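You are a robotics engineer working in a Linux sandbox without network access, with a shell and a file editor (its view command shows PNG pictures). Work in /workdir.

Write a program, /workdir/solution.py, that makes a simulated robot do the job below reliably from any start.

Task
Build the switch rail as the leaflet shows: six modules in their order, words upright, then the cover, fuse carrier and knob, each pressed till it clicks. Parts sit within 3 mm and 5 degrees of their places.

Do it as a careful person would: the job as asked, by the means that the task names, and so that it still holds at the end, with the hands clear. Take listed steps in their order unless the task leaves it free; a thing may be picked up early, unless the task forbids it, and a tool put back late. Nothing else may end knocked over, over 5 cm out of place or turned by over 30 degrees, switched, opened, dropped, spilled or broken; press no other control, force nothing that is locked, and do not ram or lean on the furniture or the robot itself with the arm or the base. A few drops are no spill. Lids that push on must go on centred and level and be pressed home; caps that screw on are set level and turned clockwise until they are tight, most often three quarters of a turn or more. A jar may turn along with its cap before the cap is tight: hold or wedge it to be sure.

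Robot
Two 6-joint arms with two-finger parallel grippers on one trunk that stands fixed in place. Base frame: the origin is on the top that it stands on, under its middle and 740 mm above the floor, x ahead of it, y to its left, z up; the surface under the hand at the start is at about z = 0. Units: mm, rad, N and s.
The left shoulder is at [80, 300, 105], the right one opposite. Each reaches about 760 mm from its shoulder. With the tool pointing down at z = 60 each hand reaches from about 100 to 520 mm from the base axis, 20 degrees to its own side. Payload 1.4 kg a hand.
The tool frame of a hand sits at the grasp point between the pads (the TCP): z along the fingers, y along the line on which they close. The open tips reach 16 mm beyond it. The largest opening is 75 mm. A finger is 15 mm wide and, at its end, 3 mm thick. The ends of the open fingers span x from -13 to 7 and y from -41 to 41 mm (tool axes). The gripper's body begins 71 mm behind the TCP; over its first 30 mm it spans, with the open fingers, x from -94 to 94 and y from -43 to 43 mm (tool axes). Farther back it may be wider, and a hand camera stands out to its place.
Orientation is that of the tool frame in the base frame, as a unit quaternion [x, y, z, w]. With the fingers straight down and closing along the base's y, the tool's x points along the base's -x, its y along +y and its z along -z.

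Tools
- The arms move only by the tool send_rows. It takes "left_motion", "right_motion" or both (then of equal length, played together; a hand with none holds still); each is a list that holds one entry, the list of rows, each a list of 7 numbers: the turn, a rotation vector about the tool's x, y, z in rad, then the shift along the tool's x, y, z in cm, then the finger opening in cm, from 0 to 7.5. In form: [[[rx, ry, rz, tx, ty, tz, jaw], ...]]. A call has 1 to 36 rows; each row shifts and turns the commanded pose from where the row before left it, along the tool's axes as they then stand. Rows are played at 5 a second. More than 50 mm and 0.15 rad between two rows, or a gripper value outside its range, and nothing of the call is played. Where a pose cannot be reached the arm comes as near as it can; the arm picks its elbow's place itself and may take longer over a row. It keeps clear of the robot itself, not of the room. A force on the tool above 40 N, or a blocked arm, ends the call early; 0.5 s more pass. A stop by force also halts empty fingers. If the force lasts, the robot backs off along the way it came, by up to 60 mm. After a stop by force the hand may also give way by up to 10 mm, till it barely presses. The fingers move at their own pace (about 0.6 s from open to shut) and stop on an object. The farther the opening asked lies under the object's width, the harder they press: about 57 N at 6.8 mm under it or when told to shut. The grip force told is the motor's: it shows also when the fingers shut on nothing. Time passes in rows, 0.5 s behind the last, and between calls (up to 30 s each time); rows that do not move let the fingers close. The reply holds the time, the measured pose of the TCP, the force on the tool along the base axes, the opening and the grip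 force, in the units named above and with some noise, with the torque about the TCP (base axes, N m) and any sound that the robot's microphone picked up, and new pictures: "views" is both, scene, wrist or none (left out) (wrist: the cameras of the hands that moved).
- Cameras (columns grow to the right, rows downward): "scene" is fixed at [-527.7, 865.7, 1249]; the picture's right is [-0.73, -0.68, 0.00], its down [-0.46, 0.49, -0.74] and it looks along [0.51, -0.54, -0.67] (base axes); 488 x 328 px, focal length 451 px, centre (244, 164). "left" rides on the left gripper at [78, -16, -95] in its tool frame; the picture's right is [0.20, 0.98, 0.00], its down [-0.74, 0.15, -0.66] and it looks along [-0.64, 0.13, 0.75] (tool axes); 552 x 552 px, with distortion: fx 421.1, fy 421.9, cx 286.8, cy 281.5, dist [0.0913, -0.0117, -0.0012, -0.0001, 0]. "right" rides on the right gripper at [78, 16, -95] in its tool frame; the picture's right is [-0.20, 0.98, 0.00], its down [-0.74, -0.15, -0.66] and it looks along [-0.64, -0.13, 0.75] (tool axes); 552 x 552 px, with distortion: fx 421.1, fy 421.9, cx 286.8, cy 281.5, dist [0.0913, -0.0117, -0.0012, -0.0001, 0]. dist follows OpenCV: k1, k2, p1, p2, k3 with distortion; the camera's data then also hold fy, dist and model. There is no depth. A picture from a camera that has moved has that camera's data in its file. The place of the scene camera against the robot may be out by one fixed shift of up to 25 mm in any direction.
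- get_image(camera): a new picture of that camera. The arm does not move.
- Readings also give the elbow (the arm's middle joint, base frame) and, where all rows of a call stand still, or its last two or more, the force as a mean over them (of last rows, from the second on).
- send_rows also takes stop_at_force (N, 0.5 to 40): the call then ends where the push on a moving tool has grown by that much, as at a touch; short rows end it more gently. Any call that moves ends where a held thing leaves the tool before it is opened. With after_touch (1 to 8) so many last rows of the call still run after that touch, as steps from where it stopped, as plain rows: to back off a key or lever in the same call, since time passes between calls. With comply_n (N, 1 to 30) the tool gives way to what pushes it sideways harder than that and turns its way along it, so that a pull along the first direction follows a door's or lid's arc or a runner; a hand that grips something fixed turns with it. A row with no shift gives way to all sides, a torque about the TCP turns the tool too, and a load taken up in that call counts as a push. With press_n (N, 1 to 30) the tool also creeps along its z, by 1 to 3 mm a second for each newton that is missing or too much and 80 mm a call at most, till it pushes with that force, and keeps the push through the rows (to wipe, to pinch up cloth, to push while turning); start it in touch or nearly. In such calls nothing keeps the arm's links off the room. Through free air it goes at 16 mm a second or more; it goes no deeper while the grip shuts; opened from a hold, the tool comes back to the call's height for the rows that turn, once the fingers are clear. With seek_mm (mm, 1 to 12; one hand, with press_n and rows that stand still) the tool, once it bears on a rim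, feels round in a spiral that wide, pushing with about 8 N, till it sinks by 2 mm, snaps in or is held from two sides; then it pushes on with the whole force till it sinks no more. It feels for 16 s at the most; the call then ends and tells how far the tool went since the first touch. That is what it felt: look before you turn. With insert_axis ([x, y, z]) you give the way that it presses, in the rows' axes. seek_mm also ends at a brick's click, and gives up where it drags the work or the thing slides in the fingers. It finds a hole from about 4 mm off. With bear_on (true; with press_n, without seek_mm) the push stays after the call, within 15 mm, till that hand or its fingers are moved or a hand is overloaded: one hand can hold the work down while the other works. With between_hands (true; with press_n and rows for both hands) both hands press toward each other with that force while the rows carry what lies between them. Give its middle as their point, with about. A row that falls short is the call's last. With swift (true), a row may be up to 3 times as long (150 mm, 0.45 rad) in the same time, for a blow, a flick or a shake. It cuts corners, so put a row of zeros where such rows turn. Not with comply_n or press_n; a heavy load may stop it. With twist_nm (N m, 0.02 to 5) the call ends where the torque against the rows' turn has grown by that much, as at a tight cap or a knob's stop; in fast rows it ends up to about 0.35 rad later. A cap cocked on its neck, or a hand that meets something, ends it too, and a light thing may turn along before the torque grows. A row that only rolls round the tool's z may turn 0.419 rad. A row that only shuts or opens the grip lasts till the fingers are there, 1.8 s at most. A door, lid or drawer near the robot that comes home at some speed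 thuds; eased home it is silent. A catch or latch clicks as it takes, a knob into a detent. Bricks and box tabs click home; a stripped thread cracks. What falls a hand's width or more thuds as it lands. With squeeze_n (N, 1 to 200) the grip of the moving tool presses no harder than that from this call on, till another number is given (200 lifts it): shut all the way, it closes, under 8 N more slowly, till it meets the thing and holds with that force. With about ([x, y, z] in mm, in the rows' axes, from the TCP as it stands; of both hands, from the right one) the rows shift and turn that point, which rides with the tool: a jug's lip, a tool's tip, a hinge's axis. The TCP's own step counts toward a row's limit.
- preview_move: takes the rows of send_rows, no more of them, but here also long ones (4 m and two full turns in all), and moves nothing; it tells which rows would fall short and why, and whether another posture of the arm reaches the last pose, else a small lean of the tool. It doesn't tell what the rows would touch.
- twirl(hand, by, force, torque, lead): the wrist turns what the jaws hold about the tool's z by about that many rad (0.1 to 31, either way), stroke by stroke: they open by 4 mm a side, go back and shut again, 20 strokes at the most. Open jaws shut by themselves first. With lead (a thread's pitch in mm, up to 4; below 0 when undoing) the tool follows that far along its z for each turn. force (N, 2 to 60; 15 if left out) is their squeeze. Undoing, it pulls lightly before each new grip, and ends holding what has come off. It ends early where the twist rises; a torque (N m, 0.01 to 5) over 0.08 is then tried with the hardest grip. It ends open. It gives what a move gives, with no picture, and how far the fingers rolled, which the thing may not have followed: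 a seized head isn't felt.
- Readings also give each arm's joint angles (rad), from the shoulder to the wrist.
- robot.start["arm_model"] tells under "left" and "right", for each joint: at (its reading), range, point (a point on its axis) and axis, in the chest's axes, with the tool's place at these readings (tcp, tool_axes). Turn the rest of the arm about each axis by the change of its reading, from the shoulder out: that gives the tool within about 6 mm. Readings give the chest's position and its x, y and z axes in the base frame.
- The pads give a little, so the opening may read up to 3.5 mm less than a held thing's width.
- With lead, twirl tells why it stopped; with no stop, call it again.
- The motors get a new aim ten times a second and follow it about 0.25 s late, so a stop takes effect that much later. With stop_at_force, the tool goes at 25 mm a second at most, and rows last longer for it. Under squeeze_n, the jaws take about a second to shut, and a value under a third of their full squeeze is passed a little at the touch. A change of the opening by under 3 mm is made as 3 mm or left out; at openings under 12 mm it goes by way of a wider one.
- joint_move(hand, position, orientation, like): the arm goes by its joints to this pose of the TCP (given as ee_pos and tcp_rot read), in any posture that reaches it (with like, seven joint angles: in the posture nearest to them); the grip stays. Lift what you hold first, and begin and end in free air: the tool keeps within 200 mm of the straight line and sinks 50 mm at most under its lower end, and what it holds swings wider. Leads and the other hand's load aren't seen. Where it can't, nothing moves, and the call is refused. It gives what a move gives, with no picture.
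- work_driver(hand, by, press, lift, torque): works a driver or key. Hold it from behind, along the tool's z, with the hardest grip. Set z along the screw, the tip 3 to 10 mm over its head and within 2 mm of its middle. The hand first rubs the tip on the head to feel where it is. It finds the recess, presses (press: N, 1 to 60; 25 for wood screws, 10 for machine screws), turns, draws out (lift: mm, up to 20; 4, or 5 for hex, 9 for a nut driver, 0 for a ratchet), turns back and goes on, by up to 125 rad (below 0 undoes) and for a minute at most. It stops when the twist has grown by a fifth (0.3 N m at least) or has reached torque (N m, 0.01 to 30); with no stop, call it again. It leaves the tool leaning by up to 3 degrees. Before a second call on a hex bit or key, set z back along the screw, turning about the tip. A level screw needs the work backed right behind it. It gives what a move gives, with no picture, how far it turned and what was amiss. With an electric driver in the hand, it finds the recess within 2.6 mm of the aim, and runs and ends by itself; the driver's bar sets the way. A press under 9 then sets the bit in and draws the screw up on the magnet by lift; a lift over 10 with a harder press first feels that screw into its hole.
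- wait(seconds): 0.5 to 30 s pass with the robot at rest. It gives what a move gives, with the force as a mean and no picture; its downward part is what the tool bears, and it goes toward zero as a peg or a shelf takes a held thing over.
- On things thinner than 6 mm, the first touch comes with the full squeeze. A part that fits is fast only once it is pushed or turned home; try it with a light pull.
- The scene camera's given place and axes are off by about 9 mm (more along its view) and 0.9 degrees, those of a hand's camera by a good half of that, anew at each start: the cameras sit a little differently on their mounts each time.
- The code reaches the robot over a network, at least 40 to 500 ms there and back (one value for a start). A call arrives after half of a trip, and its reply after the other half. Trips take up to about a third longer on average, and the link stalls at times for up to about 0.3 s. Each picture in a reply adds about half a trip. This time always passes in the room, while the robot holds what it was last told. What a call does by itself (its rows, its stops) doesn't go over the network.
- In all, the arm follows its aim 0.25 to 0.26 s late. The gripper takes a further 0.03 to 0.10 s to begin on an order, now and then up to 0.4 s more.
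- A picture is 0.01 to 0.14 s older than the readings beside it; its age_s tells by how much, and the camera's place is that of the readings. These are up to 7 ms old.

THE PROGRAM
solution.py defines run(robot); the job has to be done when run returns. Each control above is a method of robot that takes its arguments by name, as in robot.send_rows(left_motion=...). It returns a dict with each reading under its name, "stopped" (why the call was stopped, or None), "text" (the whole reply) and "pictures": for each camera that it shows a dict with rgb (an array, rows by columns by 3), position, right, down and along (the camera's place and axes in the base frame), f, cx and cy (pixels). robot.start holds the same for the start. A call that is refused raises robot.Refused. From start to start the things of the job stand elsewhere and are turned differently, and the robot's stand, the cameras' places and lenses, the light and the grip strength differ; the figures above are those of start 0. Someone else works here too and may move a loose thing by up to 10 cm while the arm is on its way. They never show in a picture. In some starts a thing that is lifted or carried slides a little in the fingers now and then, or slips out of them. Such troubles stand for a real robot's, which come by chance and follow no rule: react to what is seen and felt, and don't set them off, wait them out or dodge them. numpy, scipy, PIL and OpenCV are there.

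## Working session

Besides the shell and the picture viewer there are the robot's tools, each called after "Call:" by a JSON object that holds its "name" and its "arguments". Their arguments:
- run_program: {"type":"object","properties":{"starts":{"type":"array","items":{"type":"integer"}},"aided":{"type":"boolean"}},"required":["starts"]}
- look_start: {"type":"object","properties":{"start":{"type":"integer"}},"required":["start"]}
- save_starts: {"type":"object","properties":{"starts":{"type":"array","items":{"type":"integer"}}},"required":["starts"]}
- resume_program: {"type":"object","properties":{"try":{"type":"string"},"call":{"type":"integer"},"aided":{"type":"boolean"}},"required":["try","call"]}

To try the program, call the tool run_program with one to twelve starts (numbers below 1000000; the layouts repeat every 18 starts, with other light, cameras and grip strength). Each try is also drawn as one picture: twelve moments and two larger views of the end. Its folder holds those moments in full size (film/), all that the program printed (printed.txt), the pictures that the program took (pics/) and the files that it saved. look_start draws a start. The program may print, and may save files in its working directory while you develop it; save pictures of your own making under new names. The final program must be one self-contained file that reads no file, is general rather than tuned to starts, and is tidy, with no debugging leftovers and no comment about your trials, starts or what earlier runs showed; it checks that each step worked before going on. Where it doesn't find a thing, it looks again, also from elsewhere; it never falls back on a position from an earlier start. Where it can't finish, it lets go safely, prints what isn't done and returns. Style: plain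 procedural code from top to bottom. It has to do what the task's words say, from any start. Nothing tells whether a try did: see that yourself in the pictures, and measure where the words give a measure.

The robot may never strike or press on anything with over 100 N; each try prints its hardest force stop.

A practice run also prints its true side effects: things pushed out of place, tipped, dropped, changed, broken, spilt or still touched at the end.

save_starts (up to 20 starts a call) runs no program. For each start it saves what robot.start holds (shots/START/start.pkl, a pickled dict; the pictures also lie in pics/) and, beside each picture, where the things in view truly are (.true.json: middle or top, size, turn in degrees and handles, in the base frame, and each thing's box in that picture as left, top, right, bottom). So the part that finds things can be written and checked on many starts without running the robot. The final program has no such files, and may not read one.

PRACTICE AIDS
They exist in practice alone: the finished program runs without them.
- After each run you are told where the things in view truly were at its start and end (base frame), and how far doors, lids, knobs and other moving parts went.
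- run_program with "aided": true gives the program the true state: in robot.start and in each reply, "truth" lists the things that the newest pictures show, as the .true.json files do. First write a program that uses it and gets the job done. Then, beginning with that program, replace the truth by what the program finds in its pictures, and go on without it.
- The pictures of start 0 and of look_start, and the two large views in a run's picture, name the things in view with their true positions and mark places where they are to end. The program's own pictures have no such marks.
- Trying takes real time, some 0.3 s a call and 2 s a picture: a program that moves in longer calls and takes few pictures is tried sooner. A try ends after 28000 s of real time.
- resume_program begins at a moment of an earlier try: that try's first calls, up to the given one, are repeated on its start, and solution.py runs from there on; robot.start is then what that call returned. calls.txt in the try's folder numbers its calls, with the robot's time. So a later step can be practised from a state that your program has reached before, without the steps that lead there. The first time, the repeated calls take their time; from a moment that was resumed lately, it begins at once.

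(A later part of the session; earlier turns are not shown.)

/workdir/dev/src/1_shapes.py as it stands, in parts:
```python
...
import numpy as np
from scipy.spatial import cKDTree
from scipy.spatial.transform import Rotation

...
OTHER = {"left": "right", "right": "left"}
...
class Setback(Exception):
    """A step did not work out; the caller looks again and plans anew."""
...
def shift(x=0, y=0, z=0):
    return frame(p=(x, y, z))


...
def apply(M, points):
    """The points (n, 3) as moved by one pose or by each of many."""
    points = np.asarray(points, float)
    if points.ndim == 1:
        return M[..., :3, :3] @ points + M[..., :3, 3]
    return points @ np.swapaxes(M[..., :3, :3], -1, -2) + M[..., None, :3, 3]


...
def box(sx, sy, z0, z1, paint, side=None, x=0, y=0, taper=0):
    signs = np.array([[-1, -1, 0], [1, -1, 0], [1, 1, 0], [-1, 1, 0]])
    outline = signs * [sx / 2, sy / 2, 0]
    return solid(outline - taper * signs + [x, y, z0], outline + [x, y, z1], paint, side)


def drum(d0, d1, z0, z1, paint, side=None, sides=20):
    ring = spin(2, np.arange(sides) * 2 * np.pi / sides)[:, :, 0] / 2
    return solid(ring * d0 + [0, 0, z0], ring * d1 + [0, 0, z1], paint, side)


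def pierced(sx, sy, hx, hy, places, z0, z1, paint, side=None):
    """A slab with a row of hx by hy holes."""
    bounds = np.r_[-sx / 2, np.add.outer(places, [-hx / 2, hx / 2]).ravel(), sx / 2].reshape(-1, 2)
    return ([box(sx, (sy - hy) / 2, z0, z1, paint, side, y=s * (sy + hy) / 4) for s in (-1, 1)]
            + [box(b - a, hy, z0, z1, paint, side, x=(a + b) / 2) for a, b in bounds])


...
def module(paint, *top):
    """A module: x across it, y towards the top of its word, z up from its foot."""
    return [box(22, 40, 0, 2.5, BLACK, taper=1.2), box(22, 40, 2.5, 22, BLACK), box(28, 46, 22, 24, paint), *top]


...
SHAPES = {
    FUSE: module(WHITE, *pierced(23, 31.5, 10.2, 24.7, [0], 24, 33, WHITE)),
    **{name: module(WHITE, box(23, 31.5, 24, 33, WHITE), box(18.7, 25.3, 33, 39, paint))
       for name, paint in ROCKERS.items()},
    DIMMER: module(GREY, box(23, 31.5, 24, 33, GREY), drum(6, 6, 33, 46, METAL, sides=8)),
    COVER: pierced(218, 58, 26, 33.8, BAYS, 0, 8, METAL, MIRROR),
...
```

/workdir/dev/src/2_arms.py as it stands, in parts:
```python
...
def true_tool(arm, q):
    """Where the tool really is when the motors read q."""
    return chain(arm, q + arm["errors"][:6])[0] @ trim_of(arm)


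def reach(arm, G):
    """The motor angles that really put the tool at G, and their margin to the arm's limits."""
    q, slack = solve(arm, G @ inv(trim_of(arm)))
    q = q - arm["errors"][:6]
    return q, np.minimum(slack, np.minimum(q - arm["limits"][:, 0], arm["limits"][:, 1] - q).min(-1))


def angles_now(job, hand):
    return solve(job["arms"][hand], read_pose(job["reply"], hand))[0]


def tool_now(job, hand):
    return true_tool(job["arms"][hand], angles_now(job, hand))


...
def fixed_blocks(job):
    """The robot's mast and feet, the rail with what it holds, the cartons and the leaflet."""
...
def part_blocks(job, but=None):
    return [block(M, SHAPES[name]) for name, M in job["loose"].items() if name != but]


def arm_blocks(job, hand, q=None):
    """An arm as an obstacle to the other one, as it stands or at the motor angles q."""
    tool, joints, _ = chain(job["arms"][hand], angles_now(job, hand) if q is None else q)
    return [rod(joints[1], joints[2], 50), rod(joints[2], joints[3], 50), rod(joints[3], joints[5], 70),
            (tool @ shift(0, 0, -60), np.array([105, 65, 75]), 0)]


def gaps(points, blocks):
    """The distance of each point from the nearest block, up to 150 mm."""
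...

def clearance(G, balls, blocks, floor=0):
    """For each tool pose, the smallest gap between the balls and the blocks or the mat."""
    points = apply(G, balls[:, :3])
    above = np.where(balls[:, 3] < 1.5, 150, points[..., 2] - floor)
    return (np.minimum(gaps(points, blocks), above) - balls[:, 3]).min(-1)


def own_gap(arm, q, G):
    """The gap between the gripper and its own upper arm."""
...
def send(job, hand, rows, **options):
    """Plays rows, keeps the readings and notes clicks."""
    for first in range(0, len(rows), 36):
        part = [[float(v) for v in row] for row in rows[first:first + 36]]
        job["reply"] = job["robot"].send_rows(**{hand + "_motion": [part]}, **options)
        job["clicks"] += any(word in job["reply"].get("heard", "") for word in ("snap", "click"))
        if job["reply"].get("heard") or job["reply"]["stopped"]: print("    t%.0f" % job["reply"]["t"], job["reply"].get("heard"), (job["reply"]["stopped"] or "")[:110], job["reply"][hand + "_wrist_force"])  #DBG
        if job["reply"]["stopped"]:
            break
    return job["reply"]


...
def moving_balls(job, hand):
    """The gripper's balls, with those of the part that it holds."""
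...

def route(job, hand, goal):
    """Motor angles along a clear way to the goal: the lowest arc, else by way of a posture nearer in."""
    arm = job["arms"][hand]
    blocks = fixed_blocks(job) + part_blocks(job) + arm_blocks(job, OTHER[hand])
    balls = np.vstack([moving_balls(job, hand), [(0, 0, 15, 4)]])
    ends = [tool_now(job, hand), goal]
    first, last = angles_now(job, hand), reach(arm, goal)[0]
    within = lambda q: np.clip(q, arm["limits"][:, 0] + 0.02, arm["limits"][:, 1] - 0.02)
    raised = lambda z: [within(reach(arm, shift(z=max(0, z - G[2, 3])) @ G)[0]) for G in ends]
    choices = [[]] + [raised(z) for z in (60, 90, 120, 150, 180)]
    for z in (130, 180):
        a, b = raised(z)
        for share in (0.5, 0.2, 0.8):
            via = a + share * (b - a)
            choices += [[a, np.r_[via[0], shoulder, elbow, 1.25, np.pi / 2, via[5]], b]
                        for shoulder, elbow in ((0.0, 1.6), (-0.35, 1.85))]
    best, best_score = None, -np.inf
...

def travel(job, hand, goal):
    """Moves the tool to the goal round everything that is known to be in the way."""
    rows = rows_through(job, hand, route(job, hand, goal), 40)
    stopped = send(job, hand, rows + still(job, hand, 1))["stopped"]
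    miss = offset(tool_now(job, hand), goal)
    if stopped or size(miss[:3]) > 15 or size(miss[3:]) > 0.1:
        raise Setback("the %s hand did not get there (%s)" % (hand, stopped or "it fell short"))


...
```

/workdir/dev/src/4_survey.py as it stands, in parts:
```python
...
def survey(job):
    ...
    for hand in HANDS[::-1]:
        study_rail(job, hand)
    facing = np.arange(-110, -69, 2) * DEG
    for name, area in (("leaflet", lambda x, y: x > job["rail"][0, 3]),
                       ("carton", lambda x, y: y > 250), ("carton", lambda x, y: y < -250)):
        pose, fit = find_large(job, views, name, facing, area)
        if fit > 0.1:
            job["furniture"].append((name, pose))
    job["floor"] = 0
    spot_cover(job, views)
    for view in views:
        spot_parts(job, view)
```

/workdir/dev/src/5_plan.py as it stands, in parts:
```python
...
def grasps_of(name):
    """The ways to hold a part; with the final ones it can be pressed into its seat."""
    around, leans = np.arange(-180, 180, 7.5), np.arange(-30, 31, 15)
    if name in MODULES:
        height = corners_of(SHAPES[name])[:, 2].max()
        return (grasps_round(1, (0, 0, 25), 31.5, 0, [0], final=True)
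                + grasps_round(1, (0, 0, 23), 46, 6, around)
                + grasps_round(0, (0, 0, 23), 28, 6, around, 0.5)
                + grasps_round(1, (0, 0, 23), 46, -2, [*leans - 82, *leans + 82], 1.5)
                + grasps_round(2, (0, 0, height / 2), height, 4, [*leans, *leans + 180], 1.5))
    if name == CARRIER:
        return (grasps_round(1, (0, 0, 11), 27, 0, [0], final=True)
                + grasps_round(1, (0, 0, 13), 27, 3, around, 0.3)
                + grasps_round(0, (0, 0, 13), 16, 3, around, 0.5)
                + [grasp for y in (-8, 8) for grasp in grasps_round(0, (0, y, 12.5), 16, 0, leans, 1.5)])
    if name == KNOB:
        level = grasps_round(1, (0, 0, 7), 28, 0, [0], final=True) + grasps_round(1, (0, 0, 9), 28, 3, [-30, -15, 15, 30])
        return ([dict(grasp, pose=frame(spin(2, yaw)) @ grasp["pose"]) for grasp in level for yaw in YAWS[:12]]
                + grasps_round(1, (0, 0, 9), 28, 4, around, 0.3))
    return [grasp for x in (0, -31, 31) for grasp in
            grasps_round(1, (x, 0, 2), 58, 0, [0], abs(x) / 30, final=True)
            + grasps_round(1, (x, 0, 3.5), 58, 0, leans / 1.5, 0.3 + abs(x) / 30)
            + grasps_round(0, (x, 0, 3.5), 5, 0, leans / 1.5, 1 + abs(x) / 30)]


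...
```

View /workdir/dev/v/a.png

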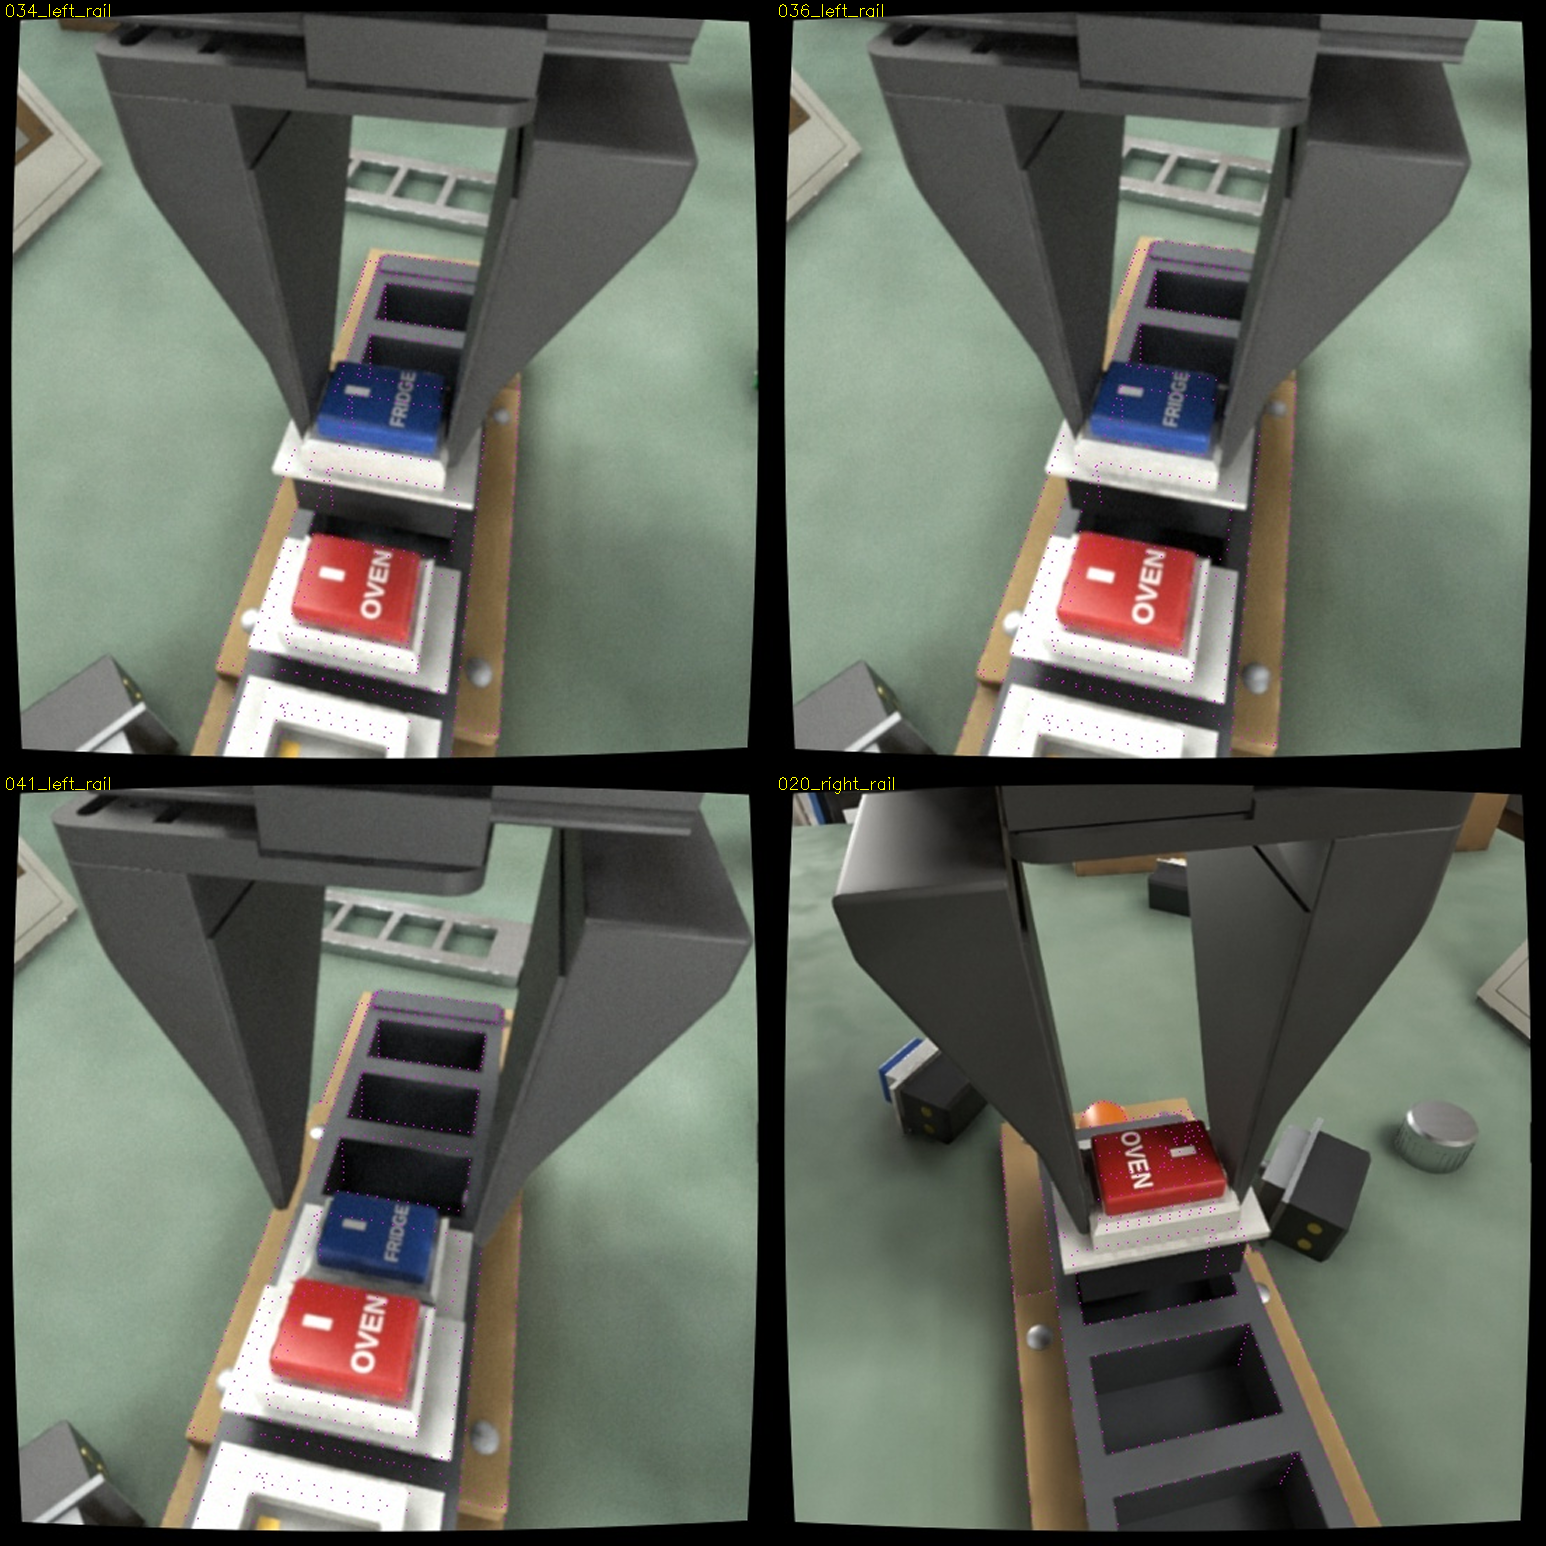

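```bash
cd /workdir; head -62 runs/018_start7/printed.txt | cut -c1-200; head -30 runs/018_start7/calls.txt | cut -c1-220; sed -n 75,100p runs/018_start7/calls.txt | cut -c1-250
```

```text
PLAN red oven module left 46 60 tilt 30 [ 160.82 -212.92] -> (array([165.  , -11.33]), np.float64(0.0)) c2.8
  1 t198 l red ov track sure=0.71 shown=1.00 moved=[3.6 -2.1 4.7 -1.2 0.9 0.3]
  2 t200 l red ov track sure=0.73 shown=1.00 moved=[0.4 0.2 5.1 -0.6 0.5 0.0]
  3 t208 l red ov track sure=0.47 shown=1.00 moved=[-2.5 0.1 3.8 -0.4 0.4 -0.2]
    closed 45.0 58.9 [ 3.32 -1.62  2.37  0.36  0.12 -0.28]
  4 t217 l red ov load edges=0.67 paints=0.75 moved=[0.5 0.0 -0.1 -0.6 0.4 -1.4] w=45.00
  5 t224 l red ov load edges=0.71 paints=0.72 moved=[-0.3 0.1 0.4 -0.1 0.9 -0.2] w=45.00
    t228 None stopped in row 3 (left hand): the force on the tool changed by as much as was asked; the commanded pose now li [-0.3, 2.0, -1.3]
    put [ 1.26 -3.36  1.43 -1.15 -0.34  0.19] [-0.3, 2.0, -1.3]
  6 t231 l red ov track sure=0.75 shown=1.00 moved=[1.4 -0.1 2.6 0.3 0.3 0.0]
PLAN red oven module right 46 60 tilt 45 [167.6  -14.75] -> (array([425., -90.]), np.float64(1.0)) c0.6
  7 t250 r red ov track sure=0.53 shown=1.00 moved=[-1.9 3.3 0.5 -1.1 -0.4 -1.2]
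    word red oven module 10.96 0.94 slant 0.98
  8 t252 r red ov track sure=0.51 shown=1.00 moved=[-0.9 1.2 0.3 -0.4 -0.5 -0.1]
    word red oven module 11.53 0.91 slant 0.98
  9 t255 r red ov track sure=0.31 shown=1.00 moved=[-0.5 -0.8 0.2 0.4 0.5 1.2]
    word red oven module 11.44 0.83 slant 0.98
    closed 45.0 58.9 [-0.08  0.36 -0.37 -0.16  0.06 -0.19]
 10 t262 r red ov load edges=0.83 paints=0.42 moved=[-0.2 -0.1 -0.4 0.1 -0.2 0.3] w=45.00
 11 t273 r red ov load edges=0.92 paints=0.83 moved=[0.9 0.3 -1.3 0.6 -0.7 0.3] w=45.00
    t277 None stopped in row 3 (right hand): the force on the tool changed by as much as was asked; the commanded pose now l [-0.8, -0.2, -1.0]
    put [-0.31  2.56 -0.36  1.43  0.35 -0.57] [-0.8, -0.2, -1.0]
 12 t280 r red ov track sure=0.73 shown=1.00 moved=[0.6 -1.7 -0.6 0.7 0.8 -0.7]
    word red oven module 18.53 1.48 slant 0.99
PLAN red oven module right 31.5 45.5 tilt 1 [424.98 -88.88] -> seat c0.4
 13 t292 r red ov track sure=0.78 shown=1.00 moved=[-1.1 0.3 -1.5 -0.3 -1.0 0.2]
    word red oven module 13.62 1.24 slant 0.85
 14 t294 r red ov track sure=0.80 shown=1.00 moved=[-0.1 0.4 -1.1 -0.0 -0.3 -0.0]
    word red oven module 14.20 1.29 slant 0.84
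 15 t299 r red ov track sure=0.72 shown=0.97 moved=[-0.1 -0.4 -1.9 -1.1 -0.2 -0.1]
    word red oven module 18.38 1.73 slant 0.76
    closed 31.2 58.7 [-0.12 -0.01 -2.55 -0.25 -0.1  -0.47]
 16 t307 r red ov load edges=0.71 paints=0.87 moved=[-0.8 0.2 2.1 -1.2 3.4 -0.9] w=31.20
 17 t311 r red ov load edges=0.77 paints=0.94 moved=[0.3 0.0 -0.3 -0.1 0.2 0.1] w=31.00
 18 t311 r rail rail ag=0.99 moved=[-0.3 -1.2 -0.9 0.4 0.2 -0.0] part=[-0.6 0.4 35.6 0.4 -0.6 0.2]
 19 t314 r red ov load edges=0.74 paints=0.94 moved=[0.3 0.0 -0.3 -0.1 0.3 0.0] w=31.00
 20 t314 r rail rail ag=0.95 moved=[0.4 -1.4 -0.8 0.4 0.2 -0.1] part=[-0.2 0.2 27.3 0.3 -0.2 0.0]
    probe [0. 0.] [ 0.69 -0.61 14.  ] [0.16, -0.04, 1.31]
    pressed 20 [ 0.83 -0.68  8.11 -0.09  0.07  0.62] [0.2, 2.6, 21.6] [0.66, 2.45, 18.06]
    pressed 30 [ 2.52 -1.82  4.73 -0.01 -0.01  0.69] [-0.4, 1.0, 28.4] [0.92, 3.38, 28.61]
 21 t332 r rail rail ag=0.86 moved=[0.0 -1.4 -1.0 0.4 0.5 -0.2] part=[0.0 0.4 0.2 0.2 0.0 0.0]
 22 t332 r red ov seat edges=0.71 off=[0.8 -0.4 9.0 0.2 -0.2 0.1]
checkpoint c1 t 331.6
PLAN blue fridge module left 46 60 tilt 37 [250.85 134.52] -> (array([275., 225.]), np.float64(1.0)) c1.8
 23 t351 l blue f track sure=0.61 shown=1.00 moved=[-2.3 -1.9 2.1 0.2 0.1 -0.3]
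    word blue fridge module 11.28 1.41 slant 0.95
 24 t354 l blue f track sure=0.60 shown=1.00 moved=[-0.4 -0.7 2.3 0.3 0.1 -0.1]
    word blue fridge module 12.01 1.56 slant 0.95
 25 t360 l blue f track sure=0.61 shown=1.00 moved=[-0.6 0.9 1.8 -0.3 -0.0 0.3]
    word blue fridge module 11.54 1.37 slant 0.97
    closed 45.0 59.3 [ 3.64  0.5   8.12 -0.15 -0.18 -0.11]
 26 t369 l blue f load edges=0.65 paints=0.79 moved=[-1.0 -0.3 0.3 -0.2 0.7 -0.2] w=45.00
 27 t379 l blue f load edges=0.72 paints=0.78 moved=[0.3 0.1 0.6 -0.3 2.4 -0.3] w=45.00
    put [ 0.73 -2.35 -1.13 -1.    0.17  0.47] [-0.3, 0.5, 2.0]
 28 t386 l blue f track sure=0.77 shown=1.00 moved=[-0.3 3.3 -1.5 -1.0 0.6 1.3]
    word blue fridge module 11.03 1.90 slant 0.97
PLAN blue fridge module left 31.5 45.5 tilt 1 [275.26 225.59] -> seat c0.1
 29 t391 l blue f track sure=0.77 shown=1.00 moved=[2.7 -1.3 -2.1 1.3 0.2 -0.5]
    word blue fridge module 9.99 1.81 slant 0.87
 30 t393 l blue f track sure=0.82 shown=1.00 moved=[0.4 -0.3 -2.3 0.5 0.3 -0.0]
    word blue fridge module 10.04 2.02 slant 0.86
 31 t396 l blue f track sure=0.72 shown=0.97 moved=[-0.5 0.2 -3.1 -0.0 0.3 0.3]
1 1.3 s send_rows
2 1.7 s get_image
3 3.7 s send_rows
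4 4.1 s get_image
5 6.1 s send_rows
6 6.4 s get_image
7 8.7 s send_rows
8 9.1 s get_image
9 11.1 s send_rows
10 11.5 s get_image
11 13.5 s send_rows
12 13.9 s get_image
13 18.9 s send_rows
14 19.3 s get_image
15 22.8 s send_rows
16 23.1 s get_image
17 26.2 s send_rows
18 26.6 s get_image
19 30.4 s send_rows
20 30.8 s get_image
21 35.9 s send_rows
22 36.2 s get_image
23 40.9 s send_rows
24 41.4 s get_image
25 45.1 s send_rows
26 45.5 s get_image
27 48.5 s send_rows
28 48.9 s get_image
29 54.5 s send_rows
30 54.9 s get_image
75 189.1 s send_rows
76 197.3 s send_rows
77 198.4 s send_rows
78 198.8 s get_image
79 200.5 s send_rows
80 200.9 s get_image
81 203.8 s send_rows
82 205.1 s send_rows
83 206.4 s send_rows
84 207.7 s send_rows
85 208.0 s get_image
86 209.7 s send_rows
87 211.0 s send_rows
88 212.3 s send_rows
89 213.6 s send_rows
90 215.3 s send_rows
91 217.0 s send_rows
92 217.4 s get_image
93 223.9 s send_rows
94 224.3 s get_image
95 226.3 s send_rows
96 227.9 s send_rows
97 229.7 s send_rows
98 231.4 s send_rows
99 231.8 s get_image
100 241.2 s send_rows
```

```bash
cd /workdir/dev; python3 - <<'EOF'
import re
def sub(f,a,b,n=1):
    s=open(f).read(); assert s.count(a)>=1,(f,a); open(f,'w').write(s.replace(a,b) if n==0 else s.replace(a,b,n))
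f='src/1_shapes.py'
sub(f,"""    return [box(22, 40, 0, 2.5, BLACK, taper=1.2), box(22, 40, 2.5, 22, BLACK), box(28, 46, 22, 24, paint), *top]""",
"""    return [box(21.8, 39.8, 0, 1.9, BLACK, taper=1.8), box(21.8, 39.8, 1.9, 21.8, BLACK),
            box(27.9, 45.9, 21.8, 24, paint), *top]""")
sub(f,"pierced(23, 31.5, 10.2, 24.7, [0], 24, 33, WHITE)","pierced(24, 32, 10.2, 24.7, [0], 24, 32.5, WHITE)")
sub(f,"box(23, 31.5, 24, 33, WHITE), box(18.7, 25.3, 33, 39, paint)","box(24, 32, 24, 31.8, WHITE), box(18.7, 25.4, 31.8, 38.3, paint)")
sub(f,"box(23, 31.5, 24, 33, GREY), drum(6, 6, 33, 46, METAL, sides=8)","box(24, 32, 24, 31.8, GREY), drum(6, 6, 31.8, 46, METAL, sides=8)")
sub(f,"from scipy.spatial import cKDTree\n","from scipy.sparse.csgraph import dijkstra\nfrom scipy.spatial import cKDTree\n")
sub('src/5_plan.py',"(0, 0, 25), 31.5, 0","(0, 0, 25), 32, 0")

f='src/2_arms.py'
s=open(f).read()
a=s.index("def route(job, hand, goal):"); b=s.index("def travel(job, hand, goal):")
s=s[:a]+'''def room_gauge(job, hand):
    """A function that tells, for motor angles, the gripper's gaps to things, the mat and its own arm."""
    arm = job["arms"][hand]
    blocks = fixed_blocks(job) + part_blocks(job) + arm_blocks(job, OTHER[hand])
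    balls = moving_balls(job, hand)

    def room(q):
        G = true_tool(arm, q)
        points = apply(G, balls[:, :3])
        return np.c_[(gaps(points, blocks) - balls[:, 3]).min(1),
                     (points[..., 2] - balls[:, 3]).min(1) - job["floor"], own_gap(arm, q, G)]
    return room


def route(job, hand, goal):
    """Motor angles along a short and clear way to the goal, through raised or random postures."""
    arm, room, weights = job["arms"][hand], room_gauge(job, hand), np.array([1, 1, 1, 0.6, 0.6, 0.4])
    ends = np.array([angles_now(job, hand), reach(arm, goal)[0]])
    raised = reach(arm, np.array([shift(z=z) @ G for G in (tool_now(job, hand), goal) for z in (20, 45, 80, 130)]))[0]
    drawn = ends[0] + job["dice"].random((200, 1)) * (ends[1] - ends[0]) + job["dice"].normal(0, 0.33, (200, 6))
    vias = np.clip(np.vstack([raised, drawn]), arm["limits"][:, 0] + 0.03, arm["limits"][:, 1] - 0.03)
    vias = vias[(room(vias).min(1) > 12) & (room(vias)[:, 1] < 220) & (reach(arm, true_tool(arm, vias))[1] > 0.02)]
    nodes, at_ends = np.vstack([ends, vias[:70]]), room(ends)

    def leg(i, j):
        count = int(np.abs((nodes[j] - nodes[i]) * weights).max() / 0.03) + 1
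        return np.linspace(nodes[i], nodes[j], count + 1)[1:]

    def shortfall(path):
        from_ends = np.abs(path[:, None] - ends).max(2, keepdims=True) * 60 + at_ends - 1
        return max(0, (np.minimum(from_ends.min(1), 12) - room(path)).max())

    costs = np.linalg.norm((nodes[:, None] - nodes) * weights, axis=2) + 0.05
    checked, best = {}, (np.inf, None)
    for _ in range(150):
        onward, way = dijkstra(costs, indices=1, return_predecessors=True)[1], [0]
        while way[-1] != 1:
            way.append(onward[way[-1]])
        legs = list(zip(way, way[1:]))
        fresh = [pair for pair in legs if pair not in checked]
        for i, j in fresh:
            checked[i, j] = checked[j, i] = shortfall(leg(i, j))
            costs[i, j] = costs[j, i] = costs[i, j] + checked[i, j] / 3
        if max(checked[pair] for pair in legs) < 7:
            best = min(best, (sum(costs[pair] for pair in legs), legs))
        if not fresh:
            break
    if best[1] is None:
        raise Setback("no clear way for the %s hand" % hand)
    return [q for pair in best[1] for q in leg(*pair)[::-2][::-1]]


'''+s[b:]
s=s.replace('''def clearance(G, balls, blocks, floor=0):
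    """For each tool pose, the smallest gap between the balls and the blocks or the mat."""
    points = apply(G, balls[:, :3])
    above = np.where(balls[:, 3] < 1.5, 150, points[..., 2] - floor)
''','''def clearance(G, balls, blocks):
    """For each tool pose, the smallest gap between the balls and the blocks or, the tips apart, the mat."""
    points = apply(G, balls[:, :3])
    above = np.where(balls[:, 3] < 1.5, 150, points[..., 2])
''')
s=s.replace('''        if job["reply"]["stopped"]:
            break
    return job["reply"]''','''        if "short" in job["reply"]["text"] or "clear" in job["reply"]["text"]: print("    TEXT", job["reply"]["text"][:260].replace("\\n", " "))  #DBG
        if job["reply"]["stopped"]:
            break
    return job["reply"]''')
open(f,'w').write(s)

f='src/4_survey.py'
sub(f,'''    balls = np.vstack([moving_balls(job, hand), [(0, 0, 15, 4)]])
    blocks = fixed_blocks(job) + part_blocks(job) + arm_blocks(job, OTHER[hand])
    safe = np.minimum(clearance(G, balls, blocks, job["floor"]), own_gap(arm, q, G)) > 15
    if not job["furniture"]:
''','''    safe = room_gauge(job, hand)(q).min(1) > 15
    if not job["furniture"]:
        balls = moving_balls(job, hand)
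''')
sub(f,'job["floor"] = 0','job["floor"] = 35')
EOF
grep -n "floor" src/*.py
```

```text
src/2_arms.py:241:                     (points[..., 2] - balls[:, 3]).min(1) - job["floor"], own_gap(arm, q, G)]
src/4_survey.py:311:    job["floor"] = 35
src/9_run.py:6:               floor=70, dice=np.random.default_rng(0))
```

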